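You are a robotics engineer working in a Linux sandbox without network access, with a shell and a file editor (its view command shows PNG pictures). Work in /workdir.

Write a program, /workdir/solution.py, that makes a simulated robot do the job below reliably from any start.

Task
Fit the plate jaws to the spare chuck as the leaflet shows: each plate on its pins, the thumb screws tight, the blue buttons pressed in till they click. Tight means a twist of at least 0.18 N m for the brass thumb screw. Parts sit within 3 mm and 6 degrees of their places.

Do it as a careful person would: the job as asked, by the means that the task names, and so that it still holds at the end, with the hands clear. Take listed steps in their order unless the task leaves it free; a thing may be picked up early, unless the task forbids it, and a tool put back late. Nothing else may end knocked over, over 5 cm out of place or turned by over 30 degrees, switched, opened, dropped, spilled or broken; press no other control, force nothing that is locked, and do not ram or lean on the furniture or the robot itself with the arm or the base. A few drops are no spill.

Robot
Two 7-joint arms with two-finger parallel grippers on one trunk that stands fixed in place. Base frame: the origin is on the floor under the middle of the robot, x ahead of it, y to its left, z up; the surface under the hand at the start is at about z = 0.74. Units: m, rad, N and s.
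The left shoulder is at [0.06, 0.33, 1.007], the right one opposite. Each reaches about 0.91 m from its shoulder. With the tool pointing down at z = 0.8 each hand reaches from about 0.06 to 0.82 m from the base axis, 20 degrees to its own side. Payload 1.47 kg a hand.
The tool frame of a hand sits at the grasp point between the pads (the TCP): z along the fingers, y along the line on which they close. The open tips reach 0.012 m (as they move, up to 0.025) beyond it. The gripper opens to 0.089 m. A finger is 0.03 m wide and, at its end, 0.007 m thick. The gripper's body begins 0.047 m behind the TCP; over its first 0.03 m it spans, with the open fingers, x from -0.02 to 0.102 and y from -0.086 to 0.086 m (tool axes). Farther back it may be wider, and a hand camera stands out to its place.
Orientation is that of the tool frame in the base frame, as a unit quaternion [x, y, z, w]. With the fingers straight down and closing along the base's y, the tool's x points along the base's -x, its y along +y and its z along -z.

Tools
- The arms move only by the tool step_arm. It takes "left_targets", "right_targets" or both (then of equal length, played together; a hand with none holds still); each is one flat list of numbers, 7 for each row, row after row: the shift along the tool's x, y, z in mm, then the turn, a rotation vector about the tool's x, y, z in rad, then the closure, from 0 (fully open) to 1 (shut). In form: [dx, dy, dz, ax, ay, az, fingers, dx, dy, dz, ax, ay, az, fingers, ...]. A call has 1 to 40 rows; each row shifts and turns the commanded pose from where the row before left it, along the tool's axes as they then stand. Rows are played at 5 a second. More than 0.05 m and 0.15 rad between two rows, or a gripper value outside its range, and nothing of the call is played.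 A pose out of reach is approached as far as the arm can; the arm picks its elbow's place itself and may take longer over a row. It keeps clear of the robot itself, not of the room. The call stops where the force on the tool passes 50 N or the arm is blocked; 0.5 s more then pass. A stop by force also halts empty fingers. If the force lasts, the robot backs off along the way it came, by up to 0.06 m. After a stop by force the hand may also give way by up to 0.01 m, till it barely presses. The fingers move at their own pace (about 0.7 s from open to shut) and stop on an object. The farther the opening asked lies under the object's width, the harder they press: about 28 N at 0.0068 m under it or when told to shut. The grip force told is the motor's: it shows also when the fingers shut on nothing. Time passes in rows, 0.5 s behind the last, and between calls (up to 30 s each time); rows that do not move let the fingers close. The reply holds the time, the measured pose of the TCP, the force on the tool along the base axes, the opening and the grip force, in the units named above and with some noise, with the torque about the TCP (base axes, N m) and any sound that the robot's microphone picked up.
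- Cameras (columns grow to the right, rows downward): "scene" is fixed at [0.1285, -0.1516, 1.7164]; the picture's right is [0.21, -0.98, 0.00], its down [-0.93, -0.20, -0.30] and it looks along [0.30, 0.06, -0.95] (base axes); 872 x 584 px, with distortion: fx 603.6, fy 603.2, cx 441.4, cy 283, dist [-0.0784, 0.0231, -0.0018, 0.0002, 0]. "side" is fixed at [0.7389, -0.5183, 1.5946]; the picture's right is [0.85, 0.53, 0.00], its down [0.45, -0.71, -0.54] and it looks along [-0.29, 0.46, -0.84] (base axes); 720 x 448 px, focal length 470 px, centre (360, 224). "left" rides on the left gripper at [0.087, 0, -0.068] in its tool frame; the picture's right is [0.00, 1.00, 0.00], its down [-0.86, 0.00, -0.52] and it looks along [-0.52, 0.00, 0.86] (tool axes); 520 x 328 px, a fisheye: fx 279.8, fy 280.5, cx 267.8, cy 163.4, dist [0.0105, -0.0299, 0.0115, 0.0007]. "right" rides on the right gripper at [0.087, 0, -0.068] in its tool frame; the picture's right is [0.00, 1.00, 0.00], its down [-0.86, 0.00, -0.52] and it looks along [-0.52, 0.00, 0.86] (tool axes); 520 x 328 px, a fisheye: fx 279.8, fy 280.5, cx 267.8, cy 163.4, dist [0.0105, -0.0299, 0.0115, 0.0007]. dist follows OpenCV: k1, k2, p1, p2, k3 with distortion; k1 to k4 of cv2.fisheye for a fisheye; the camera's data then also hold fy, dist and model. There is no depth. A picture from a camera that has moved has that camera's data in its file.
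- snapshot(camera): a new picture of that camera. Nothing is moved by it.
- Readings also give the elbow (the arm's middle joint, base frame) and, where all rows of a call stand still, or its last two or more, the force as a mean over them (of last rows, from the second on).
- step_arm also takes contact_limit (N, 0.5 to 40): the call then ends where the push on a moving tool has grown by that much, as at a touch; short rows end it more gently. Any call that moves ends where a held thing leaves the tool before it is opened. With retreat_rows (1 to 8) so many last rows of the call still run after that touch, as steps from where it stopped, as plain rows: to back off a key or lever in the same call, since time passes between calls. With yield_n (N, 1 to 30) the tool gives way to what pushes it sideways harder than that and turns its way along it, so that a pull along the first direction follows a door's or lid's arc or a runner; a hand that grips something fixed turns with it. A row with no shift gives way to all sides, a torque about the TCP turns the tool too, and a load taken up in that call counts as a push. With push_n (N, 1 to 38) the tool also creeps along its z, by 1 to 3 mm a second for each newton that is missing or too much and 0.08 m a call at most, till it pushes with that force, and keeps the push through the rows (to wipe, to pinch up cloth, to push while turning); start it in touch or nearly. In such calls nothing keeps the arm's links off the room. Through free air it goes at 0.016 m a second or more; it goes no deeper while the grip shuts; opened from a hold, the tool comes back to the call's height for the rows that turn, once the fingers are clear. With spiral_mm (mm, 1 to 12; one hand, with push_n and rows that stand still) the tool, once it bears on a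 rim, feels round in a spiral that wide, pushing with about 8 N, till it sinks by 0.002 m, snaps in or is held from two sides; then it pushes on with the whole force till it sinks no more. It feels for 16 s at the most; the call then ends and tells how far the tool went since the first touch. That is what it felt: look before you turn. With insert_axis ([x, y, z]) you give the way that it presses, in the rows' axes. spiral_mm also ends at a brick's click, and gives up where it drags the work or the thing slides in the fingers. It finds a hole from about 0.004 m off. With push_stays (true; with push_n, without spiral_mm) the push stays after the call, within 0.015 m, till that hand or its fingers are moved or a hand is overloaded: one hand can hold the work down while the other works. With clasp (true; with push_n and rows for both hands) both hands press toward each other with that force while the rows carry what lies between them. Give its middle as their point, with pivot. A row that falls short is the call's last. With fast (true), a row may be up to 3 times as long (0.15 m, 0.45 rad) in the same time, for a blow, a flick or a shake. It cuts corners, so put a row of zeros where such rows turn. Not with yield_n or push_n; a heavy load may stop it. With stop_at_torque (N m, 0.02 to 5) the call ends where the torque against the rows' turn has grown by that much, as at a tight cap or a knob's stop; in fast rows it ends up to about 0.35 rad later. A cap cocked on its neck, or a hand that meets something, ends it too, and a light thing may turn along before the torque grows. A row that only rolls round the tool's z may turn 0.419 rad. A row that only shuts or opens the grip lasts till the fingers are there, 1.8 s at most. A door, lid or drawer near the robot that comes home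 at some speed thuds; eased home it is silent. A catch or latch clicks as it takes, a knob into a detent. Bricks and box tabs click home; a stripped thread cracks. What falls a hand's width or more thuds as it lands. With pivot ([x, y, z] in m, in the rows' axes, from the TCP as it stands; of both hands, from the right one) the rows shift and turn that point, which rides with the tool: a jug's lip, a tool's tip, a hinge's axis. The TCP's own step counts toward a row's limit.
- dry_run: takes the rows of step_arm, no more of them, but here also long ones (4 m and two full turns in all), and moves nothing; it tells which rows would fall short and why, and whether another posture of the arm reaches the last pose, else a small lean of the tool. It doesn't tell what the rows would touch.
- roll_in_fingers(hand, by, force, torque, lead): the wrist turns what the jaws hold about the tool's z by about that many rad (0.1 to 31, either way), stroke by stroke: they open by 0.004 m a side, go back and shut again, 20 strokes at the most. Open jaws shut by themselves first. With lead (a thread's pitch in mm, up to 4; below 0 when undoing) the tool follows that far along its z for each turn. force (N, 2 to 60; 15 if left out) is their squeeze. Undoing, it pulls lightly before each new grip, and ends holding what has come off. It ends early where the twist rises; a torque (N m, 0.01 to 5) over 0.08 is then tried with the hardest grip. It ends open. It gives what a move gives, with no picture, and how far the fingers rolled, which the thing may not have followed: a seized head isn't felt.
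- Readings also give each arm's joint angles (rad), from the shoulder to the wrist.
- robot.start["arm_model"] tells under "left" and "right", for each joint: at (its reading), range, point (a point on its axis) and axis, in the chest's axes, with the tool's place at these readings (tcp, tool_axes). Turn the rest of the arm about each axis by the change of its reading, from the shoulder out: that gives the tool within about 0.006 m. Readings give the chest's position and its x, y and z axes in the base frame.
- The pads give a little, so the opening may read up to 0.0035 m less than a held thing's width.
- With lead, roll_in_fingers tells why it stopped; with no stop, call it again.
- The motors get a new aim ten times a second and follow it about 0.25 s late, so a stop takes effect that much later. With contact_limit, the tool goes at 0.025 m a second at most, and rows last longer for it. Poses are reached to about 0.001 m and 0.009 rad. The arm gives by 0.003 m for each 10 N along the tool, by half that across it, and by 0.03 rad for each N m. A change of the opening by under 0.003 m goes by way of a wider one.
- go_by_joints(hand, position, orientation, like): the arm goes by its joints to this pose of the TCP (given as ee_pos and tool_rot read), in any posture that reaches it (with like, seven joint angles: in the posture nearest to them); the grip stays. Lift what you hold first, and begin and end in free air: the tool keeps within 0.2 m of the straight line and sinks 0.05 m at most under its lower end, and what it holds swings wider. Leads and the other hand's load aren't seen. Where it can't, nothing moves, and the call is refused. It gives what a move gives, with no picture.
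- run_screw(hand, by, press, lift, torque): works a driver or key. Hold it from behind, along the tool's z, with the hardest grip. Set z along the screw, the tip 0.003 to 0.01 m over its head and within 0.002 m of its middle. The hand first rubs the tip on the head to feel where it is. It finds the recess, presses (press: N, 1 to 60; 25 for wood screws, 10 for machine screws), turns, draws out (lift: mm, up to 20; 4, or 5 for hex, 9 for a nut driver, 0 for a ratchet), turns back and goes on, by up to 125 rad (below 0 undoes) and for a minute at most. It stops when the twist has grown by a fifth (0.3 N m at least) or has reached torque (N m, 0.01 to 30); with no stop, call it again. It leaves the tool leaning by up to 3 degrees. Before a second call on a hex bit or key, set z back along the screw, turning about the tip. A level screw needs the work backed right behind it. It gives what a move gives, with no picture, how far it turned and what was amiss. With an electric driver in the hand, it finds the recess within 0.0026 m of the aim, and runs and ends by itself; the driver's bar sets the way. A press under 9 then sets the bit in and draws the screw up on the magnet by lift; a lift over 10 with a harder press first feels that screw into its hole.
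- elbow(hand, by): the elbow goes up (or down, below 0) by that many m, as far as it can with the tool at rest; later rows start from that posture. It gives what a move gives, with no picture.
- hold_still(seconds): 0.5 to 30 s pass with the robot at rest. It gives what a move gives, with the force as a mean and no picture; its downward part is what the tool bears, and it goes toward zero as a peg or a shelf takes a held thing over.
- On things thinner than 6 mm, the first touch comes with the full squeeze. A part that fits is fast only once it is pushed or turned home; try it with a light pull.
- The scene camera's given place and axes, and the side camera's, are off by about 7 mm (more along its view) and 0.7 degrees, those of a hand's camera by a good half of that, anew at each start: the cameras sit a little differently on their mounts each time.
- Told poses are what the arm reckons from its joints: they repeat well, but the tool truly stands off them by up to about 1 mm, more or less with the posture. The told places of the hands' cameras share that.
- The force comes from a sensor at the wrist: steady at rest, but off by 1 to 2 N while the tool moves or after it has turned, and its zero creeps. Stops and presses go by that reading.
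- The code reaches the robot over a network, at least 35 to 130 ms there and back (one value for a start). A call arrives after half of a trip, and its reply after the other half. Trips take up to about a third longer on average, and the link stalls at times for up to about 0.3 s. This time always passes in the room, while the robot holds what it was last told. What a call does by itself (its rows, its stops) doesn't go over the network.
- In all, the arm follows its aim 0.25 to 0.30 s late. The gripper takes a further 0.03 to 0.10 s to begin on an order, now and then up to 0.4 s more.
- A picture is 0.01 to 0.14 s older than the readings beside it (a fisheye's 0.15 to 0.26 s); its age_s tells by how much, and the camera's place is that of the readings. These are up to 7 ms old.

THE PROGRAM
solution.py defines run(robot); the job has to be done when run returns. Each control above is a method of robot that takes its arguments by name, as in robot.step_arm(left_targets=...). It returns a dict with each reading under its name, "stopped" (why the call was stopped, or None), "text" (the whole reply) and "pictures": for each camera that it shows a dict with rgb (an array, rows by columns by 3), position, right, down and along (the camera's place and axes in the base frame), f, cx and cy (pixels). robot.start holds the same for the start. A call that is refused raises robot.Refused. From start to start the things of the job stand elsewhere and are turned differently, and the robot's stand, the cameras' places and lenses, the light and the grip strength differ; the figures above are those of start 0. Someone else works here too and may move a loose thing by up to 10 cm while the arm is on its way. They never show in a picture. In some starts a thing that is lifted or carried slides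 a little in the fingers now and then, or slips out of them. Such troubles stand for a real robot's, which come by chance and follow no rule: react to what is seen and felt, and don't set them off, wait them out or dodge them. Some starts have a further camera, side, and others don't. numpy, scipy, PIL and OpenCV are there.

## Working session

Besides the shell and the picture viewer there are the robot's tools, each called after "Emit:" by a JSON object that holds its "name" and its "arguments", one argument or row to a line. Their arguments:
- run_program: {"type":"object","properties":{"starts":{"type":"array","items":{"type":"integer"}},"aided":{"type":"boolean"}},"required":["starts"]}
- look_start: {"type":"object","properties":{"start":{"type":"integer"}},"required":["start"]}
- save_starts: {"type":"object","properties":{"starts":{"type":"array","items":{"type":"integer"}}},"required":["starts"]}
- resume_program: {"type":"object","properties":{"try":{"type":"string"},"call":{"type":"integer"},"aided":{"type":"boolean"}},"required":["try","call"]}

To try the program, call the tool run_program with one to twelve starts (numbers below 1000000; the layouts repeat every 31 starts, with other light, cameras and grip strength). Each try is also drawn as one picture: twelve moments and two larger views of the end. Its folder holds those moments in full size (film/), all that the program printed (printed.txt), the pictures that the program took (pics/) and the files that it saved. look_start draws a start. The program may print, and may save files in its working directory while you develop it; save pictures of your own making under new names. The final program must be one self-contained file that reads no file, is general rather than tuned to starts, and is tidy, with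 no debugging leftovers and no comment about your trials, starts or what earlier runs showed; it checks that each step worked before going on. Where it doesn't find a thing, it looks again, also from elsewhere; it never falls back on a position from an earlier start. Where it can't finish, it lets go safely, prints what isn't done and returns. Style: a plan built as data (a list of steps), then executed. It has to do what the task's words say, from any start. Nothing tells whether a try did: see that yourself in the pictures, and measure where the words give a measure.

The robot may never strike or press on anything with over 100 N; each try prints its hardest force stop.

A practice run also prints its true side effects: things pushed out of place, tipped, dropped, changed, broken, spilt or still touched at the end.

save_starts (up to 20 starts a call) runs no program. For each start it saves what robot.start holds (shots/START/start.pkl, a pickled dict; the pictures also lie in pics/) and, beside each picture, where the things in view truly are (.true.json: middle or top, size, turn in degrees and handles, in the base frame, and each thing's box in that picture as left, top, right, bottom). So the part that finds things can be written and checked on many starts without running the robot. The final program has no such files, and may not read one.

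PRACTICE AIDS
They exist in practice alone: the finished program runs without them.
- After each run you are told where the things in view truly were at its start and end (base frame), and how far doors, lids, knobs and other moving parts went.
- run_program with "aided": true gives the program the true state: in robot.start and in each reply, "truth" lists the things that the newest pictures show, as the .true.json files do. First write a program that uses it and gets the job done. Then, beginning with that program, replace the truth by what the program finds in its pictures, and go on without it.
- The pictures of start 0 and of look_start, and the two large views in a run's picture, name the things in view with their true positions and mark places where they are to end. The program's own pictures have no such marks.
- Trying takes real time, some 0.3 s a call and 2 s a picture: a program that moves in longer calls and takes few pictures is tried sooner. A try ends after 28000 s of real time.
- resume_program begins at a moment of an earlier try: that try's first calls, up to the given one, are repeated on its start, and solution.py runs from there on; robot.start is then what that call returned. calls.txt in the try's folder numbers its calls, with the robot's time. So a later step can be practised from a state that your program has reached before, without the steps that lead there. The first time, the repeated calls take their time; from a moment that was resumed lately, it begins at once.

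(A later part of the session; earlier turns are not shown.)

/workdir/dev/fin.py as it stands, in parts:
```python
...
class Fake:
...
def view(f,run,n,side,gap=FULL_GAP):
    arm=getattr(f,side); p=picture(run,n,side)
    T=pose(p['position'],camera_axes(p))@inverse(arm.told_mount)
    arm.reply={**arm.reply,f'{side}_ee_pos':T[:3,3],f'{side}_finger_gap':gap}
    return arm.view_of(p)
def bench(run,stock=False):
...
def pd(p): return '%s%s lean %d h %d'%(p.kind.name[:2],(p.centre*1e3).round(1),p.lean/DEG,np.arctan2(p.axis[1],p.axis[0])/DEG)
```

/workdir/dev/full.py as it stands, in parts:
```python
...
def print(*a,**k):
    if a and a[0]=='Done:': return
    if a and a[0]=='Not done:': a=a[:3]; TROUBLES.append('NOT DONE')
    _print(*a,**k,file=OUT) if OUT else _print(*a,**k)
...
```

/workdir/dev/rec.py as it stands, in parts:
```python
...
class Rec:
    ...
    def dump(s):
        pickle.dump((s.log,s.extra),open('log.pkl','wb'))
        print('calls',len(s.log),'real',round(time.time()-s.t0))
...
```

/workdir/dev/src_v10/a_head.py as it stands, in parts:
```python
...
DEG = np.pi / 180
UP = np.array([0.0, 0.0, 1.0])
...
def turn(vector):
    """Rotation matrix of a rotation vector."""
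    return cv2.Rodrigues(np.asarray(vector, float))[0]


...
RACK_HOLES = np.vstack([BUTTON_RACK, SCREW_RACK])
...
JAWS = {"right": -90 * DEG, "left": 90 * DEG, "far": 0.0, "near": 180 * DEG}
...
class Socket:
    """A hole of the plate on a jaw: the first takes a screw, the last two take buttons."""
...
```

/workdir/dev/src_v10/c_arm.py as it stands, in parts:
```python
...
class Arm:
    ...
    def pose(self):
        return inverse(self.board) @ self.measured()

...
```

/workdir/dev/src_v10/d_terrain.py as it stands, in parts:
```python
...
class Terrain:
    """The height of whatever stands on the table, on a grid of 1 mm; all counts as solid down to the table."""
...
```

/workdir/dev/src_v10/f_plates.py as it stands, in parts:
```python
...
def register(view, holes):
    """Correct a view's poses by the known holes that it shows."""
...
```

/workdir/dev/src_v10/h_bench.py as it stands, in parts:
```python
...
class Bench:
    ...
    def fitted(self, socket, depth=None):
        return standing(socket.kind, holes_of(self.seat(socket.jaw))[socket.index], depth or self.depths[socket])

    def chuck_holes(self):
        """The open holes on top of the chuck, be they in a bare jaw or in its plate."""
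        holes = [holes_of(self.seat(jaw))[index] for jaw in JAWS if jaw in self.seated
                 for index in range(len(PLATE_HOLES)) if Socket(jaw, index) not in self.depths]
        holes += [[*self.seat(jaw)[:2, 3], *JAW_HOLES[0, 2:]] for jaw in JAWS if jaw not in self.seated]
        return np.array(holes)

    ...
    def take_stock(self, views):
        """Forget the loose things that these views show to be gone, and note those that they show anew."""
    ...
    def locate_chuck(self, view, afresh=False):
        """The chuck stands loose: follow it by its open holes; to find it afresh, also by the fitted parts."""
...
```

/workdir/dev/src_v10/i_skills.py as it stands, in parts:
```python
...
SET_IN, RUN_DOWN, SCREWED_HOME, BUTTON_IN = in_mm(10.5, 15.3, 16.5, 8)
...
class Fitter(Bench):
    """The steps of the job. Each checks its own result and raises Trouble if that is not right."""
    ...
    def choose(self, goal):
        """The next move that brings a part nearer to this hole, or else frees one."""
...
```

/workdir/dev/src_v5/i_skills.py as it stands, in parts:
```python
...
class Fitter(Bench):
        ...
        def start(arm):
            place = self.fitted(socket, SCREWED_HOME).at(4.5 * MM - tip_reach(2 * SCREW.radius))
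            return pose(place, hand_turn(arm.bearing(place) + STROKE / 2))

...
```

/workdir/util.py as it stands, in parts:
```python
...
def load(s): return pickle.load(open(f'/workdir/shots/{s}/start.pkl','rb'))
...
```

View /workdir/v/a.png

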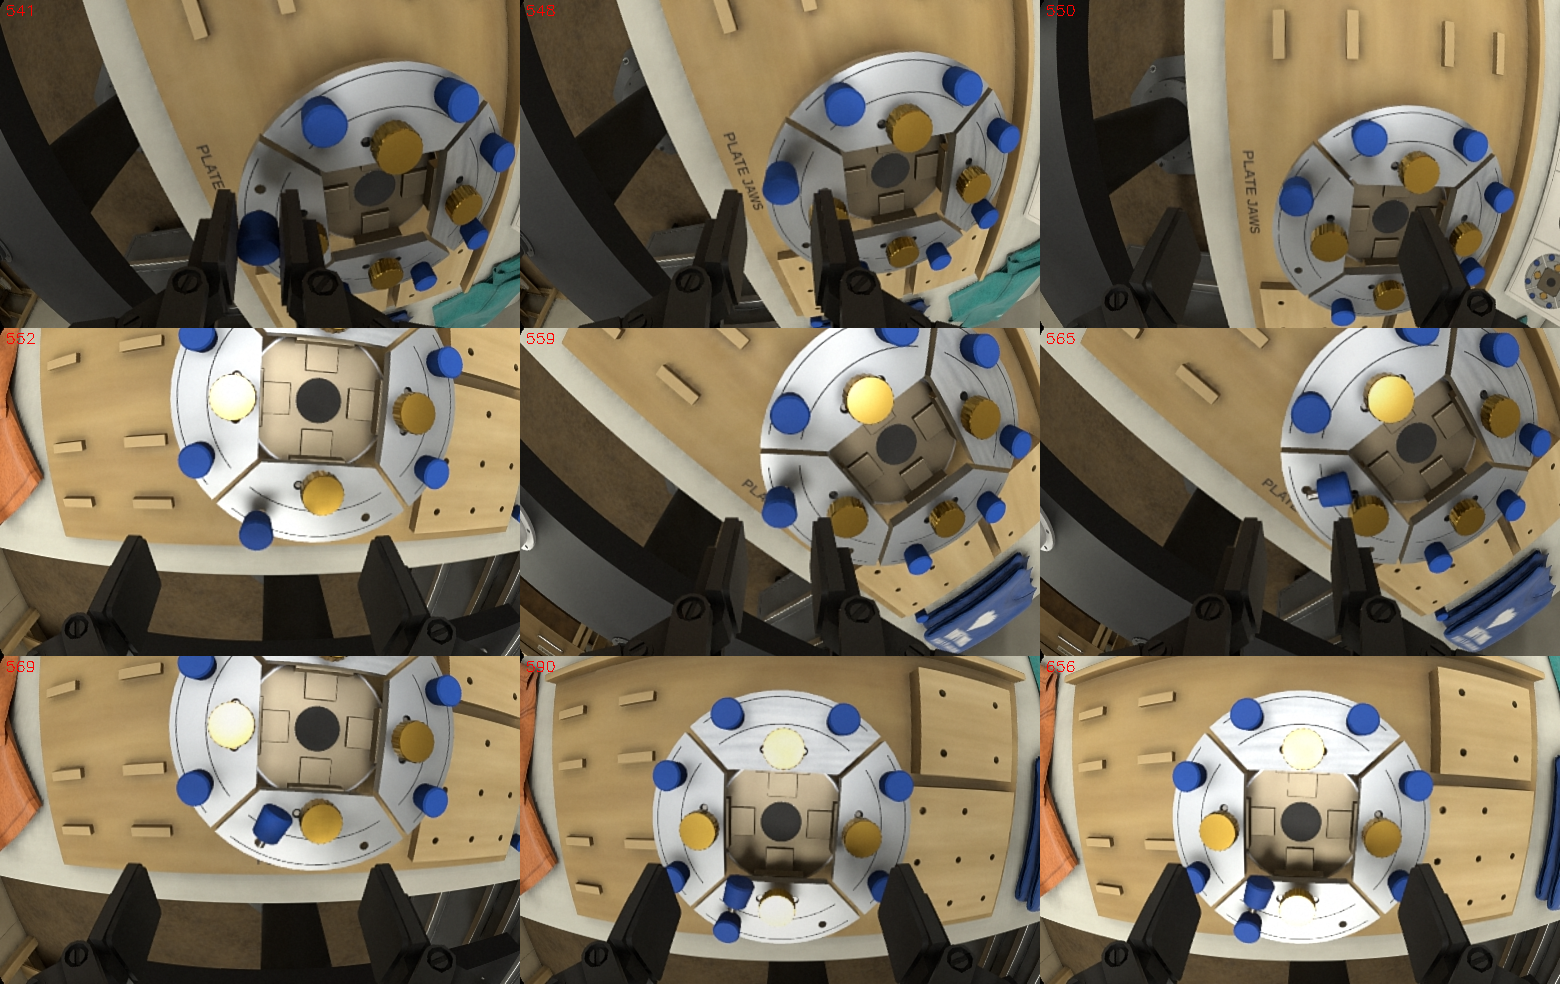

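```bash
cd /workdir && grep -h -B3 "feel 6N" runs/03[6-9]_*/dev.txt runs/04[0-2]_*/dev.txt | cut -c1-170 | head -40; cd dev; cat > t70.py <<'EOF'
from fin import *
import time
run='047_start1018'
def state(last=False):
    if not os.path.exists('s1018.pkl'):
        f,views=bench(run,True)
        pickle.dump((f.right.board,f.right.mount,f.right.wood,f.left.board,f.left.mount,f.left.wood,f.ground.heights),open('s1018.pkl','wb'))
    f=Fitter(Fake(pickle.load(open('/workdir/shots/26/start.pkl','rb'))))
    f.right.board,f.right.mount,f.right.wood,f.left.board,f.left.mount,f.left.wood,h=pickle.load(open('s1018.pkl','rb'))
    f.ground=Terrain(h); f.calibrated=True; f.seated=set(JAWS); f.chuck=pose(R=turn(-3*DEG*UP))
    f.depths={Socket(j,0):SCREWED_HOME for j in JAWS}
    f.depths.update({Socket(j,i):BUTTON_IN for j in ('far','right','left') for i in (3,4)})
    if last: f.depths[Socket('near',3)]=BUTTON_IN
    vs=[view(f,run,n,'right') for n in ((593,595,597) if last else (567,569,571))]
    f.locate_chuck(vs[1],True)
    for w in vs: register(w,np.vstack([RACK_HOLES,f.chuck_holes()]))
    f.take_stock(vs); f.parts=[p for p in f.parts if p.centre[2]>0.07]
    return f
if __name__=='__main__':
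    for last in (False,True):
        f=state(last); print([pd(p) for p in f.parts]); goal=f.fitted(Socket('near',3+last),BUTTON_IN)
        try:
            m=f.choose(goal); print(round(m.risk,1),pd(m.target),m.arm.side,m.width)
        except Trouble as e: print(e)
EOF
./lim.sh 200 python t70.py; sed -n 1,40p ../src/d_terrain.py; sed -n 58,85p ../src/d_terrain.py; sed -n 250,290p ../src/g_grips.py
```

```text
[242]       row 4 (left hand): the force on the tool changed by as much as was asked 
[242]     feel 3N left 6.8 F [ 0.1  0.2 -0.6] gap 25.6
[243]       row 2 (left hand): the arm was blocked (forearm on something outside) 
[244]     feel 6N left 1.4 F [ 0.2  0.2 -0.6] gap 25.6
[245]     in hand share 0.88 shift [-0.36  0.03  0.29] ang 0.9 tip [-0.55  0.03 -0.1 ]
[247]     feel 3N left 10.2 F [-0.2 -0.  -0.4] gap 25.6
[248]       row 2 (left hand): the arm was blocked (forearm on something outside) 
[249]     feel 6N left 1.2 F [-0.1  0.1 -0.5] gap 25.6
[250]     in hand share 0.91 shift [ 0.28 -0.06 -0.33] ang 0.0 tip [ 0.28 -0.06 -0.33]
[252]     feel 3N left 14.9 F [-0.1  0.  -0.6] gap 25.6
[253]       row 2 (left hand): the arm was blocked (forearm on something outside) 
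[254]     feel 6N left 0.6 F [ 0.2 -0.4 -0.9] gap 25.6
[255]     in hand share 0.90 shift [0.05 0.02 0.01] ang 0.1 tip [0.06 0.02 0.04]
[257]     feel 3N left 13.4 F [-0.1  0.  -0.7] gap 25.6
[258]       row 2 (left hand): the arm was blocked (forearm on something outside) 
[259]     feel 6N left 1.0 F [-0.2  0.1 -0.7] gap 25.6
--
[62]     in hand share 0.87 shift [-0.12  0.56  0.43] ang 2.1 tip [-0.67  0.56  0.73]
[64]       row 4 (right hand): the force on the tool changed by as much as was asked 
[64]     feel 3N left 4.5 F [-0.1  0.   0.2] gap 20.3
[66]     feel 6N left 4.2 F [ 0.1  0.2 -0.3] gap 19.9
--
[70]       row 4 (right hand): the force on the tool changed by as much as was asked 
[70]     feel 3N left 8.4 F [ 0.  -0.1 -0.6] gap 26.0
[72]       row 3 (right hand): the force on the tool changed by as much as was asked 
[72]     feel 6N left 32.9 F [ 0.4 -0.  -0.3] gap 26.0
--
[84]     in hand share 0.78 shift [-0.02 -0.05  0.2 ] ang 2.6 tip [-0.62 -0.05  0.69]
[86]       row 4 (left hand): the force on the tool changed by as much as was asked 
[86]     feel 3N left 4.4 F [-0.1  0.2  0.2] gap 20.0
[88]     feel 6N left 7.6 F [0.1 0.1 0.1] gap 20.0
--
[63]     in hand share 0.65 shift [ 0.51  0.14 -0.21] ang 2.0 tip [-0.01  0.14  0.08]
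[65]       row 4 (right hand): the force on the tool changed by as much as was asked 
[65]     feel 3N left 4.7 F [-0.1  0.2  0.2] gap 20.0
[67]     feel 6N left 4.5 F [-0.2 -0.1  0.2] gap 20.0
--
[69]     in hand share 0.53 shift [0.1  0.09 0.48] ang 0.6 tip [-0.04  0.09  0.59]
[71]       row 4 (right hand): the force on the tool changed by as much as was asked 
[71]     feel 3N left 3.7 F [-0.  -0.2 -0.2] gap 20.1
['bu[-57.6  30.6  92.3] lean 83 h 150']
23.1 bu[  89.  -232.    44.9] lean 90 h 90 right 0.02
['bu[-43.7  29.9  91.8] lean 83 h 159']
no button can be gripped where it lies
# ---------------------------------------------------------------- what stands on the table

class Terrain:
    """The height of whatever stands on the table, on a grid of 1 mm; all counts as solid down to the table."""
    CORNER, SHAPE = (-0.36, -0.62), (900, 1240)
    MARGINS = in_mm(1, 2, 3, 5, 8)

    def __init__(self, heights=None):
        self.heights = np.zeros(self.SHAPE, np.float32) if heights is None else heights.copy()
        self.holes = RACK_HOLES
        self.grown = None

    @classmethod
    def cells(cls, points):
        return np.stack([np.clip((points[..., k] - cls.CORNER[k]) / MM + 0.5, 0, cls.SHAPE[k] - 1).astype(np.int32)
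                         for k in (0, 1)], axis=-1)

    def height(self, points):
        cells = self.cells(points)
        return self.heights[cells[..., 0], cells[..., 1]]

    def add(self, points, top=None):
        """Stand a solid on the table: the hull of these points, as high as the highest."""
        cells = self.cells(points)
        (x0, y0), (x1, y1) = cells.min(axis=0), cells.max(axis=0) + 1
        mask = np.zeros((x1 - x0, y1 - y0), np.uint8)
        cv2.fillConvexPoly(mask, cv2.convexHull((cells - [x0, y0])[:, ::-1].astype(np.int32)), 1)
        area = self.heights[x0:x1, y0:y1]
        np.maximum(area, mask * (points[:, 2].max() if top is None else top), out=area)
        self.grown = None

    def lift(self, heights):
        np.maximum(self.heights, heights, out=self.heights, casting="unsafe")
        self.grown = None

    def add_part(self, part):
        for rings in part.slices():
            for pair in zip(rings, rings[1:]):
                self.add(np.vstack(pair))


    def room(self, points):
        """The widest margin that each point keeps sideways, and a part of it upwards; 0 if none."""
        if self.grown is None:
            discs = [cv2.getStructuringElement(cv2.MORPH_ELLIPSE, (2 * round(margin / MM) + 1,) * 2)
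                     for margin in self.MARGINS]
            self.grown = [cv2.dilate(self.heights, disc).ravel() + np.float32(0.4 * (margin + MM))
                          for disc, margin in zip(discs, self.MARGINS)]
        cells = self.cells(points)
        cells, z = cells[..., 0] * self.SHAPE[1] + cells[..., 1], points[..., 2]
        room = np.full(z.shape, self.MARGINS[-1])
        near = z <= self.grown[-1][cells]
        cells, z = cells[near], z[near]
        room[near] = np.r_[0, self.MARGINS][sum(z > grown[cells] for grown in self.grown)]
        return room

    def clearance(self, poses, points):
        """For each pose of the hand, the widest margin that all these points of it keep."""
        poses, points = poses.astype(np.float32), np.c_[points, np.ones(len(points))].astype(np.float32)
        return np.concatenate([self.room(np.moveaxis(some[:, :3] @ points.T, 1, 2)).min(axis=1)
                               for some in np.array_split(poses, 1 + len(poses) * len(points) // 50000)])


def bare_board():
    """The board with its racks; beyond the table's near edge a slope keeps the hands off the robot's stand."""
    terrain = Terrain()
    terrain.lift(0.8 * (TABLE_EDGE - 20 * MM - Terrain.CORNER[0] - np.arange(Terrain.SHAPE[0]) * MM)[:, None])
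    for x0, x1, y0, y1, top in BLOCKS:

def plate_load(grip):
    return apply(inverse(grip), PLATE_BODY)


def middle_of(plate):
    return apply(plate, [PLATE_MIDDLE, 0, 0])


def free_rest(arm, plate, grip, terrain):
    """A rest, other than where the plate lies, on which this hand has room to lay it; or None."""
    body = np.vstack([plate_load(grip), hand_points(PLATE_WIDTH, PLATE_OPENING)[1]])
    roomy = PLATE_RESTS[terrain.clearance(shifted(PLATE_RESTS @ grip, 4 * MM * UP), body) > 2 * MM]
    return next((rest for rest in roomy if np.linalg.norm(middle_of(rest) - middle_of(plate)) > 30 * MM
                 and arm.can_work_at(rest @ grip, terrain)), None)


def slides(plate, arms, terrain, floor):
    """Level shifts of a plate that run into nothing, the best first; each with whether a grip fits after it."""
    middle = middle_of(plate)
    flat = pose([*middle[:2], BOARD_TOP + PLATE_THICKNESS], turn(np.arctan2(plate[1, 0], plate[0, 0]) * UP))
    grips = flat @ pose([-PLATE_MIDDLE, 0, 2 * MM]) @ PLATE_GRIPS
    unease = 0.3 * awkwardness(PLATE_GRIPS) + 20 * np.array([not any(arm.reaches(T) for arm in arms) for T in grips])
    hands = np.array([apply(T, hand_points(PLATE_WIDTH, PLATE_OPENING)[1][::2]) for T in grips])
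    rim = apply(plate, PLATE_OUTLINE - (PLATE_THICKNESS - 2.5 * MM) * UP)
    rim += 2 * MM * unit(middle - rim) * [1, 1, 0]
    rim, found = rim[rim[:, 2] > floor.height(rim)], []
    for heading in np.c_[circle(24), np.zeros(24)]:
        for length in range(4, 101, 4):
            shift = heading * length * MM
            if np.any(rim[:, 2] < floor.height(rim + shift)) or floor.height(middle + shift - [20 * MM, 0, 0]) < 5 * MM:
                break
            if length % 8 == 4 and length > 4:
                rooms = terrain.room(hands + shift)
                costs = np.sqrt(np.sum(rooms < 5 * MM, axis=1)) + 10 * np.any(rooms < 2 * MM, axis=1) + unease
                found.append((costs.min() + length / 80, shift, costs.min() < 10))
    return [slide[1:] for slide in sorted(found, key=lambda slide: slide[0])]
```

```bash
cd /workdir; md5sum solution.py dev/final_v10.py; ls runs | tail -5; wc -l src/*.py solution.py
```

```text
cc8b453f9c9dd666b4a0790ff2a79dfe  solution.py
cc8b453f9c9dd666b4a0790ff2a79dfe  dev/final_v10.py
047_start1019
047_start1020
047_start1021
047_start1022
047_start1023
   255 src/a_head.py
   206 src/b_view.py
   269 src/c_arm.py
   150 src/d_terrain.py
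   220 src/e_parts.py
    86 src/f_plates.py
   288 src/g_grips.py
   274 src/h_bench.py
   534 src/i_skills.py
    76 src/j_plan.py
  2358 solution.py
  4716 total
```

```bash
cd /workdir; cat src/i_skills.py
```

```text
# ---------------------------------------------------------------- the work

HOVER = 50 * MM
# Where to try for a hole or for the pins, in a plate's frame; a miss towards the chuck's middle does the least harm.
PECKS = np.c_[np.vstack([np.zeros((2, 2)), circle(6) * -1.2, circle(12) * -2.3]) - [0.4, 0], np.zeros(20)] * MM
# How deep the tip of a screw or a button is in its socket.
SET_IN, RUN_DOWN, SCREWED_HOME, BUTTON_IN = in_mm(10.5, 15.3, 16.5, 8)
STROKE, SCREW_PITCH, TIGHT = 5.0, 1 * MM, 0.2


class Fitter(Bench):
    """The steps of the job. Each checks its own result and raises Trouble if that is not right."""

    def __init__(self, robot):
        super().__init__(robot)
        self.taken = None
        self.judged = []

    # ---- taking and letting go

    def grasp(self, arm, grip, width, wider=3 * MM):
        """Close in on a thing from over it and grip it; fingers that stay wider than it hold it askew."""
        if arm.feel(grip, 5) > 3.5 * MM:
            arm.failed.append(grip)
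            if abs(grip[1, 3]) > BLOCKS[0, 3]:
                self.resize_cloths(cv2.dilate)
            raise Trouble("the hand met something on its way down")
        arm.set_gap(0)
        if not width - 4.5 * MM < arm.gap < width + wider:
            arm.failed.append(grip)
            raise Trouble(f"the fingers closed to {arm.gap / MM:.0f} mm, not {width / MM:.0f} mm")

    def lift(self, arm, load):
        """Lift what the fingers hold; from under a plate's edge it is first drawn out."""
        grip, terrain = arm.pose, self.terrain()
        outwards = unit((grip - self.chuck)[:3, 3] * [1, 1, 0])
        ways = [shifted(grip, 9 * MM * UP + out * outwards) for out in np.arange(0, 60, 4) * MM]
        free = next((T for T in ways if not terrain.overhangs(apply(T, load))), ways[0])
        for goal in ([] if free is ways[0] else [ways[0], free]) + [shifted(free, 11 * MM * UP)]:
            if arm.feel(goal, 10) > 5 * MM:
                arm.failed.append(grip)
                raise Trouble("the thing did not come up")
        self.taken = shifted(free, -9 * MM * UP), load

    def check_hold(self, arm, width):
        if arm.gap < width - 5 * MM:
            raise Trouble("the thing has slipped out of the fingers")

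    def release(self, arm, gap):
        self.taken = None
        arm.set_gap(gap)
        self.rise(arm)

    def rise(self, arm):
        arm.glide([shifted(arm.pose, HOVER * way_out(arm.pose))], 15 * MM)

    def let_go(self):
        """Set down what the hand still holds where it was taken, open the fingers and rise."""
        arm = self.working
        arm.play()
        if self.taken and arm.gap > 2 * MM:
            (grip, load), self.taken = self.taken, None
            if arm.feel(shifted(arm.pose, 20 * MM * UP), 10) < 5 * MM:
                self.travel(arm, shifted(grip, 20 * MM * UP), load)
                arm.feel(grip, 4)
        self.taken = None
        if arm.closure == 1:
            arm.set_gap(arm.gap + FINGER_PLAY)
        if arm.pose[2, 3] < PLATE_TOP + HOVER:
            self.rise(arm)

    def recover(self):
        """After a trouble: let go, and see how things now stand."""
        near_chuck = np.linalg.norm((self.working.pose - self.chuck)[:2, 3]) < 0.16
        try:
            self.let_go()
        except Trouble:
            self.let_go()
        place = self.working.pose[:3, 3]
        if self.calibrated:
            if near_chuck:
                self.inspect()
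            self.search(place)

    # ---- moving screws and buttons

    def seize(self, move):
        """Grip a move's part where it now shows; gives the part in the tool's frame."""
        arm, part = move.arm, move.part
        arm.set_gap(move.width + FINGER_PLAY, now=False)
        self.travel(arm, shifted(move.grip, HOVER * way_out(move.grip)))
        grip = shifted(move.grip, self.confirm(arm, arm.look(), part).centre - part.centre)
        self.grasp(arm, grip, move.width, 1.1 * MM)
        held = part.moved(inverse(move.grip))
        held.centre += (inverse(arm.pose) @ grip)[:3, 3] * [1, 0, 1]
        return held

    def carry(self, move):
        """Take a part and bring it to the move's target, where it is still held."""
        arm, held = move.arm, self.seize(move)
        if in_same_hole(move.part, move.target):
            return
        load = held.slices().reshape(-1, 3)
        self.lift(arm, load)
        put = shifted(move.put, move.target.centre - apply(move.put, held.centre))
        self.travel(arm, shifted(put, 28 * MM * UP), load)
        self.check_hold(arm, move.width)
        if move.target.lean > 45 * DEG:
            arm.feel(shifted(put, -MM * UP), 3)
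        elif move.target.kind is SCREW and move.target.centre[2] > PLATE_TOP:
            self.ease_in(arm, held, move.target)
        else:
            self.insert(arm, held, move.target)
        self.check_hold(arm, move.width)

    def in_hand(self, view, held):
        """How the part lies in the fingers. One picture tells little of its distance, or of a round button's lean."""
        expected = held.moved(view.tool)
        seen, share = refine([view], expected, held=True, firm=(0.5, 0.5, 15 if held.kind is SCREW else 150))
        sight = unit(seen.centre - view.eye)
        seen = seen.moved(inverse(view.tool) @ pose(0.75 * sight * (sight @ (expected.centre - seen.centre))))
        return Part(held.kind, seen.centre, unit(seen.axis * [1, 0, 1])) if share > 0.25 else held

    def line_up(self, arm, held, target):
        """By sight: the part in the tool's frame, and the tool's pose that stands its tip on the target's hole."""
        holes, view = self.terrain().holes, arm.look()
        hole = holes[np.linalg.norm(holes[:, :2] - target.centre[:2], axis=1).argmin()]
        held = self.in_hand(view, held)
        kept, pixels = view.match(hole[None], 4 * MM)
        mouth = view.hit(pixels[0], hole[2]) if len(kept) else hole[:3]
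        axis = arm.pose[:3, :3] @ held.axis
        R = turn(unit(np.cross(axis, -UP)) * angle_between(axis, -UP)) @ arm.pose[:3, :3]
        return held, pose(mouth - R @ held.at(held.kind.tip), R)

    def insert(self, arm, held, target):
        """Set the held part's tip into the hole under it; if it lands on the rim, feel round for the hole."""
        for aside in in_mm(0, 0, 2.5, -2.5):
            held, touching = self.line_up(arm, held, target)
            depth = (apply(touching, held.centre) - target.centre)[2]
            touching = shifted(touching, aside * upright(touching)[:3, 0])
            arm.fly(shifted(touching, 6 * MM * UP), stride=12 * MM)
            if arm.feel(shifted(touching, -depth * UP), 3, 2.5 * MM) < 0.5 * depth or arm.heard("snap"):
                return
            felt = arm.play(rest=2, push_n=8, spiral_mm=3.5, insert_axis=held.axis.tolist())["stopped"] or ""
            sunk = (touching - arm.pose)[2, 3]
            if sunk > depth + 10 * MM:
                break
            if ("sank" in felt and sunk > 0.5 * depth) or arm.heard("snap") or arm.gap < 2 * MM:
                return
            if arm.feel(shifted(touching, 20 * MM * UP), 6) > 5 * MM and arm.reply["stopped"]:
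                return
        raise Trouble(f"the {held.kind.name} does not find its hole")

    def ease_in(self, arm, held, target):
        """Find a loose plate's hole with light pecks, and lower the screw only so far that it can drop onto its thread.

        Feeling round, or meeting the thread with the screw still held, would shake the other plates off their jaws.
        """
        outwards = turn(np.arctan2(*(target.centre - self.chuck[:3, 3])[1::-1]) * UP)
        for attempt, peck in enumerate(PECKS @ outwards.T):
            if attempt % 8 == 0:
                self.check_hold(arm, 2 * SCREW.radius)
                held, touching = self.line_up(arm, held, target)
            arm.fly(shifted(touching, peck + 2.5 * MM * UP), stride=10 * MM)
            if arm.feel(shifted(touching, peck - 5 * MM * UP), 3, MM) < 2.2 * MM:
                arm.feel(shifted(arm.pose, -2 * MM * outwards[:, 0]), 1.5, 0.4 * MM)
                arm.feel(shifted(arm.pose, (touching[2, 3] - 7 * MM - arm.pose[2, 3]) * UP), 3, MM)
                return
            if attempt % 8 == 7:
                arm.fly(shifted(touching, 20 * MM * UP), stride=10 * MM)
        raise Trouble("the thumb screw does not find its hole")

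    def set_aside(self, move):
        """Make a move that ends at a stop on the part's way."""
        self.carry(move)
        self.release(move.arm, move.width + FINGER_PLAY)
        rest = move.rest
        if rest.lean < 45 * DEG:
            rest = Part(rest.kind, rest.at(0.4 * (rest.kind.tip - rest.kind.shoulder)), rest.axis)
            self.parts[:0] = [rest] if borne_out(move.arm.look(), rest) else []
        self.search(rest.centre)

    def move_aside(self, parts):
        """The first move that takes one of these parts to a free place in the racks, or None."""
        for part in parts:
            in_the_air = standing(part.kind, self.chuck[:3, 3] + 140 * MM * UP, 0)
            move = Router(self.arms, self.terrain([part]), in_the_air).route(part, direct=False)
            if move and np.linalg.norm(move.rest.centre - part.centre) > 10 * MM:
                return move
        return None

    def make_ready(self):
        """Stand in the racks all parts that are perched, or would be hard to take once the plates are on."""
        goals = {SCREW: self.fitted(Socket("right", 0), SET_IN), BUTTON: self.fitted(Socket("right", 3), BUTTON_IN)}
        self.parts.sort(key=lambda part: (not is_perched(part, self.ground), -round(part.lean)))
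        for _ in range(40):
            part = next((part for part in self.parts if part not in self.judged), None)
            if part is None:
                return
            goal, later, move = goals[part.kind], self.terrain(self.parts + self.plates, JAWS), None
            if (is_perched(part, self.ground) or later.overhangs(part.slices().reshape(-1, 3))
                    or not Router(self.arms, later, goal).move(part, goal, Router.EASY)):
                move = self.move_aside([part])
            if move:
                self.set_aside(move)
            else:
                self.judged.append(part)

    def choose(self, goal):
        """The next move that brings a part nearer to this hole, or else frees one."""
        if not self.loose(goal.kind):
            self.search()
        parts = sorted(self.loose(goal.kind), key=lambda part: np.linalg.norm(part.centre - goal.centre))
        if not parts:
            raise Trouble(f"no {goal.kind.name} is to be seen")
        routers = []
        for part in parts:
            routers.append(Router(self.arms, self.terrain([part]), goal))
            move = routers[-1].move(part, goal, Router.MOST if in_same_hole(part, goal) else Router.EASY)
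            if move:
                return move
        moves = [move for router, part in zip(routers, parts) if (move := router.route(part))]
        if moves:
            return min(moves, key=lambda move: move.risk)
        move = self.move_aside(other for other in self.parts
                               if any(0 < np.linalg.norm(other.centre - part.centre) < 70 * MM for part in parts))
        if move is None:
            self.resize_cloths(cv2.erode)
            self.forget(parts[0])
            raise Trouble(f"no {goal.kind.name} can be gripped where it lies")
        return move

    def bring(self, goal):
        """Bring a part into its hole; gives the arm, which still holds it."""
        for _ in range(8):
            move = self.choose(goal)
            if move.target is goal:
                self.carry(move)
                return move.arm
            self.set_aside(move)
        raise Trouble(f"the {goal.kind.name} gets no nearer to its hole")

    # ---- fitting screws and buttons

    def see_fitted(self, arm, socket, depth):
        """Note a part as fitted if the hand's camera shows it in its socket."""
        view = arm.look()
        self.locate_chuck(view)
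        self.depths.pop(socket, None)
        self.confirm(arm, view, self.fitted(socket, depth))
        self.depths[socket] = depth

    def set_in(self, socket):
        """Stand a screw or a button in its socket."""
        if socket.kind is SCREW:
            self.check_all()
        depth = SET_IN if socket.kind is SCREW else BUTTON_IN
        arm = self.bring(self.fitted(socket, depth))
        self.release(arm, 2 * socket.kind.radius + FINGER_PLAY)
        self.see_fitted(arm, socket, depth)

    def reaching(self, place, twist=0.0):
        """A hand that can come straight down to this place, and its pose there."""
        for arm in self.hands():
            T = pose(place, hand_turn(arm.bearing(place) + twist))
            if arm.reaches(T) and arm.reaches(shifted(T, HOVER * UP)):
                return arm, T
        raise Trouble("no hand reaches the chuck")

    def clicks(self):
        return self.right.clicks + self.left.clicks

    def press_home(self):
        """Press on the buttons with shut fingers, the newest first, until all have clicked."""
        buttons = [socket for socket in reversed(self.depths) if socket.kind is BUTTON]
        for socket, force in product(buttons, (12, 18)):
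            arm, touching = self.reaching(self.fitted(socket).at(BUTTON.sections[0][0] - tip_reach(0)))
            arm.set_gap(0, now=False)
            self.travel(arm, shifted(touching, 6 * MM * UP))
            arm.feel(shifted(touching, -10 * MM * UP), force, 2 * MM)
            self.rise(arm)
            if self.clicks() >= len(buttons):
                return
        del self.depths[buttons[0]]
        raise Trouble("a button does not click")

    def straddle(self, socket):
        """Put open fingers round the head of a screw in its socket; gives the arm and its poses through one stroke."""
        screw = self.fitted(socket, SCREWED_HOME)
        arm, start = self.reaching(screw.at(4.5 * MM - tip_reach(2 * SCREW.radius)), STROKE / 2)
        arm.set_gap(2 * SCREW.radius + FINGER_PLAY, now=False)
        self.travel(arm, shifted(start, HOVER * UP))
        self.see_fitted(arm, socket, self.depths[socket])
        if arm.feel(start, 5) > 3 * MM:
            raise Trouble("the hand met something on its way to the screw")
        return arm, [arm.aim @ pose(1.2 * SCREW_PITCH * angle / (2 * np.pi) * UP, turn(angle * UP))
                     for angle in np.linspace(0, STROKE, 13)]

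    def twist(self, arm, steps):
        if arm.play(steps, rest=0)["stopped"]:
            raise Trouble(f"the turning was {arm.reply['stopped']}")
        self.check_hold(arm, 2 * SCREW.radius)

    def run_down(self, socket):
        """Turn a screw most of its way in, so that it keeps its plate on the jaw while the others are tightened."""
        arm, stroke = self.straddle(socket)
        opening, back = 2 * SCREW.radius + FINGER_PLAY, []
        for _ in range(6):
            self.twist(arm, [*back, 1.0, *stroke[1:]])
            back = [closure_for(opening), *stroke[-2::-1], None]
        self.release(arm, opening)
        self.see_fitted(arm, socket, RUN_DOWN)

    def tighten(self, socket):
        """Turn a screw until it resists a slow test turn with the full twist, then finish with a brisk turn."""
        arm, stroke = self.straddle(socket)
        opening, back = 2 * SCREW.radius + FINGER_PLAY, []
        test = [stroke[0] @ pose(R=turn(angle * UP)) for angle in (0.1, 0.2, 0.3, 0.4)]
        for _ in range(16):
            self.twist(arm, [*back, 1.0])
            if "torque" in (arm.play(test, rest=0, stop_at_torque=TIGHT)["stopped"] or ""):
                self.twist(arm, [arm.aim @ pose(R=turn(0.41 * row * UP)) for row in range(1, 6)])
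                self.release(arm, opening)
                return self.see_fitted(arm, socket, SCREWED_HOME)
            # Short strokes, as fingers that slip on a seated screw drag the chuck round.
            self.twist(arm, stroke[1:7])
            back = [closure_for(opening), *stroke[5::-1], None]
        raise Trouble("the screw does not get tight")

    # ---- moving and fitting plates

    def choose_plate(self, plates, grips, seat=None):
        """The arm, plate and grip with the most room that can go on to the seat, or else to a rest; or None."""
        choices, body = [], hand_points(PLATE_WIDTH, PLATE_OPENING)[1]
        for plate in plates:
            terrain = self.terrain([plate])
            rooms = room_score(terrain.clearance(shifted(plate @ grips, MM * UP), body))
            costs = awkwardness(grips) - rooms + np.linalg.norm(middle_of(plate) - self.chuck[:3, 3]) - 30 * plate[2, 3]
            for arm in self.arms:
                own = costs + 2 * (arm is self.right) + 4 * arm.distrust(plate @ grips)
                choices += zip(own, repeat((arm, plate, terrain)), grips)
        for cost, (arm, plate, terrain), grip in sorted(choices, key=lambda choice: choice[0]):
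            if cost < np.inf and arm.can_work_at(plate @ grip, terrain):
                goal = free_rest(arm, plate, grip, terrain) if seat is None else seat
                if goal is not None and arm.can_work_at(goal @ grip, terrain):
                    return arm, plate, grip
        return None

    def take_plate(self, arm, plate, grip):
        """Grip a plate where it now shows and lift it; gives whether it has its top side up."""
        arm.set_gap(PLATE_OPENING, now=False)
        self.travel(arm, shifted(plate @ grip, HOVER * way_out(plate @ grip)))
        view = arm.look()
        seen = fit_plate([view], plate, 5 * MM, firm=1)
        self.forget(plate)
        if seen is None:
            raise Trouble("the plate is no longer where it was")
        self.grasp(arm, seen @ grip, PLATE_WIDTH)
        self.lift(arm, plate_load(grip))
        return not shows_underside(view, seen)

    def rest_plate(self, arm, plate, grip):
        """Lay the plate that has been taken on a free pair of rests."""
        rest = free_rest(arm, plate, grip, self.terrain())
        if rest is None:
            raise Trouble("no rest is free for the plate")
        self.travel(arm, shifted(rest @ grip, 20 * MM * UP), plate_load(grip))
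        arm.feel(shifted(rest @ grip, -MM * UP), 4)
        self.check_hold(arm, PLATE_WIDTH)
        self.release(arm, PLATE_OPENING)
        self.plates.insert(0, rest)

    def meeting(self, grip):
        """Where the left hand can hold a plate's end up to the right one: its pose, and the poses of the other."""
        terrain, body = self.terrain(), hand_points(PLATE_THICKNESS, PLATE_OPENING)[1]
        end = middle_of(inverse(grip)) + [-40 * MM - tip_reach(PLATE_THICKNESS), 0, PLATE_THICKNESS / 2]
        pinch = pose(end, np.roll(np.eye(3), 1, axis=0))
        steps = pinch @ [pose(-HOVER * UP), *(pose(R=turn(angle * UP)) for angle in np.linspace(0, -np.pi, 13))]
        for z, y, x, yaw in product((0.125, 0.155), (0.2, 0.15), (0.0, -0.07, 0.07), (70, 60, 80)):
            T = pose([x, y, z], hand_turn(yaw * DEG, -70 * DEG))
            if (terrain.clearance(shifted(T, -10 * MM * UP)[None], np.vstack([body, plate_load(grip)])).all()
                    and self.left.can_work_at(T, terrain)
                    and all(self.right.can_work_at(step, terrain) for step in T @ steps)):
                return T, T @ steps
        raise Trouble("the hands have no place to turn the plate over")

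    def turn_over(self, grip):
        """The right hand takes the left one's plate by its end, rolls it over and gives it back; gives the new grip."""
        left, right = self.left, self.right
        holding, (waiting, pinch, *roll) = self.meeting(grip)
        self.travel(left, holding, plate_load(grip))
        right.set_gap(40 * MM, now=False)
        self.go_over(right, waiting)
        try:
            self.grasp(right, pinch, PLATE_THICKNESS)
            left.set_gap(FULL_GAP)
            left.fly(holding @ pose(-HOVER * UP), stride=15 * MM)
            right.play(right.board @ roll)
            self.check_hold(right, PLATE_THICKNESS)
            self.grasp(left, holding @ pose(-MM * UP), PLATE_WIDTH)
        finally:
            right.set_gap(40 * MM)
            right.move(right.pose @ pose(-HOVER * UP), stride=15 * MM)
            self.go_over(right, PARKING["right"])
        return pose([2 * PLATE_MIDDLE, 0, MM], turn(np.pi * UP)) @ grip

    def drag(self, plate, shifts):
        """Press the shut fingers on a plate and slide it, by the first of these shifts for which the hand has room."""
        terrain, body = self.terrain([plate]), hand_points(0, 0)[1]
        presses = np.array([pose(apply(plate, [PLATE_MIDDLE, y, 0]), hand_turn(yaw * DEG, tilt * DEG))
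                            @ pose([PAD_HALF_WIDTH * (tilt > 0), 0, -tip_reach(0)])
                            for y, tilt, yaw in product(in_mm(0, 20, -20, 40, -40), (0, 25), range(0, 360, 45))])
        for shift in shifts:
            rooms = np.min([terrain.clearance(shifted(presses, share * shift + 5 * MM * UP), body)
                            for share in (0, 0.5, 1)], axis=0)
            for press, arm in product(presses[rooms > 2 * MM], self.hands()):
                if not arm.distrust(press) and all(arm.can_work_at(T, terrain) for T in (press, shifted(press, shift))):
                    arm.set_gap(0, now=False)
                    self.travel(arm, shifted(press, 25 * MM * UP))
                    self.forget(plate)
                    arm.feel(shifted(press, -10 * MM * UP), 4)
                    arm.move(shifted(arm.pose, shift), stride=4 * MM, push_n=9, insert_axis=(-arm.pose[2, :3]).tolist())
                    arm.move(shifted(arm.pose, HOVER * UP), stride=15 * MM)
                    self.search(middle_of(plate) + shift)
                    return True
        return False

    def make_room(self, plate):
        """For a plate that cannot be gripped: slide it, or take another off its jaw again."""
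        floor = Terrain(self.ground.heights)
        floor.add_chuck(self.chuck, jaws=())
        for other in self.plates:
            if other is not plate:
                floor.add_plate(other)
        ways = slides(plate, self.arms, self.terrain([plate]), floor)[:16]
        if self.drag(plate, [shift for shift, good in ways if good]):
            return
        beside = middle_of(plate) + [0, 30 * MM, 0]
        for jaw in sorted(self.seated, key=lambda jaw: np.linalg.norm(self.seat(jaw)[:3, 3] - beside)):
            if Socket(jaw, 0) not in self.depths:
                self.seated.remove(jaw)
                self.plates.insert(0, self.seat(jaw))
                if choice := self.choose_plate(self.plates[:1], PLAIN_GRIPS):
                    self.take_plate(*choice)
                    self.rest_plate(*choice)
                raise Trouble(f"the {jaw} plate had to come off again to make room")
        if not self.drag(plate, [shift for shift, _ in ways]):
            raise Trouble("a plate can neither be gripped nor slid")

    def next_plates(self):
        """The plates nearest to the chuck, as there is ever less room there: any that fell, else the first row."""
        if not self.plates:
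            self.search()
        distances = [np.linalg.norm((middle_of(plate) - self.chuck[:3, 3])[:2]) for plate in self.plates]
        for reach in (0.145, 0.2, np.inf):
            if plates := [plate for plate, distance in zip(self.plates, distances) if distance < reach]:
                return plates
        raise Trouble("no plate is to be seen")

    def fit_jaw_plate(self, jaw):
        """Bring a plate onto a jaw; it is first freed and turned over if need be."""
        for _ in range(14):
            plates = self.next_plates()
            plain = self.choose_plate(plates, PLAIN_GRIPS, self.seat(jaw)) or self.choose_plate(plates, PLAIN_GRIPS)
            rims = np.vstack([apply(plate, PLATE_OUTLINE) for plate in plates])
            neighbours = [part for part in self.parts if np.linalg.norm(rims - part.centre, axis=1).min() < 35 * MM]
            if not plain and (move := self.move_aside(neighbours)):
                self.set_aside(move)
            elif choice := plain or self.choose_plate(plates, PLATE_GRIPS):
                arm, plate, grip = choice
                ready = self.take_plate(arm, plate, grip)
                if plain and not ready and arm is self.left:
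                    grip, ready = self.turn_over(grip), True
                if plain and ready and arm.can_work_at(self.seat(jaw) @ grip, self.terrain()):
                    return self.seat_plate(arm, grip, jaw)
                self.rest_plate(arm, plate, grip)
            else:
                self.make_room(plates[0])
        raise Trouble("the plate gets no nearer to its jaw")

    def seat_plate(self, arm, grip, jaw):
        """Carry the held plate low to the chuck's side, so that it passes over no other, and set it on its pins."""
        seat, load = self.seat(jaw), plate_load(grip)
        beside = self.chuck[:3, 3] + 0.15 * unit(np.round(seat[:3, 0]) + [0, 1.01, 0])
        if arm.pose[1, 3] > 0.12:
            self.go_over(arm, pose(beside + 70 * MM * UP, (seat @ grip)[:3, :3]), load, down=False)
        self.travel(arm, shifted(seat @ grip, 28 * MM * UP), load)
        seated = self.set_on_pins(arm, inverse(grip), seat)
        # The plate's weight lies over the jaw's end. Pushed outwards, it wedges on its pins and stays.
        arm.move(shifted(seated, 2.5 * MM * seat[:3, 0] + 1.5 * MM * UP))
        arm.move(shifted(seated, 2.5 * MM * seat[:3, 0] - 1.5 * MM * UP))
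        arm.set_gap(PLATE_WIDTH + 4 * MM)
        self.release(arm, PLATE_WIDTH + 13 * MM)
        self.seated.add(jaw)
        if not self.sits_well(arm.look(), jaw) and not self.inspect():
            raise Trouble("a plate does not sit on its pins")

    def set_on_pins(self, arm, held, seat):
        """Line the held plate up by sight and lower it until it goes over its pins; gives the tool's pose there."""
        for attempt, peck in enumerate(np.vstack([PECKS[:1], PECKS[:14]]) @ seat[:3, :3].T):
            self.check_hold(arm, PLATE_WIDTH)
            view = arm.look()
            register(view, self.chuck_holes())
            seen = next((seen for within in (4 * MM, 9 * MM)
                         if (seen := fit_plate([view], view.tool @ held, within)) is not None), None)
            if seen is None:
                raise Trouble("the plate has shifted too far in the fingers")
            if shows_underside(view, seen):
                raise Trouble("the plate is upside down")
            held = inverse(view.tool) @ seen
            seated = shifted(seat, peck) @ inverse(seen) @ arm.pose
            arm.fly(shifted(seated, 10 * MM * UP), stride=10 * MM)
            if attempt:
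                arm.feel(shifted(seated, -5 * MM * UP), 12, 2 * MM)
                if arm.pose[2, 3] - seated[2, 3] < 0.5 * PIN_HEIGHT:
                    return pose([*arm.pose[:2, 3], seated[2, 3]], arm.pose[:3, :3])
                arm.fly(shifted(seated, 10 * MM * UP), stride=10 * MM)
        raise Trouble("the plate does not go onto its pins")

    # ---- the end

    def check_all(self):
        if not self.inspect():
            raise Trouble("something on the chuck is out of place")

    def withdraw(self):
        self.working.set_gap(FULL_GAP, now=False)
        self.travel(self.working, PARKING[self.working.side])


def in_same_hole(part, other):
    return max(part.lean, other.lean) < 20 * DEG and np.linalg.norm((part.centre - other.centre) * [1, 1, 0.4]) < 5 * MM
```

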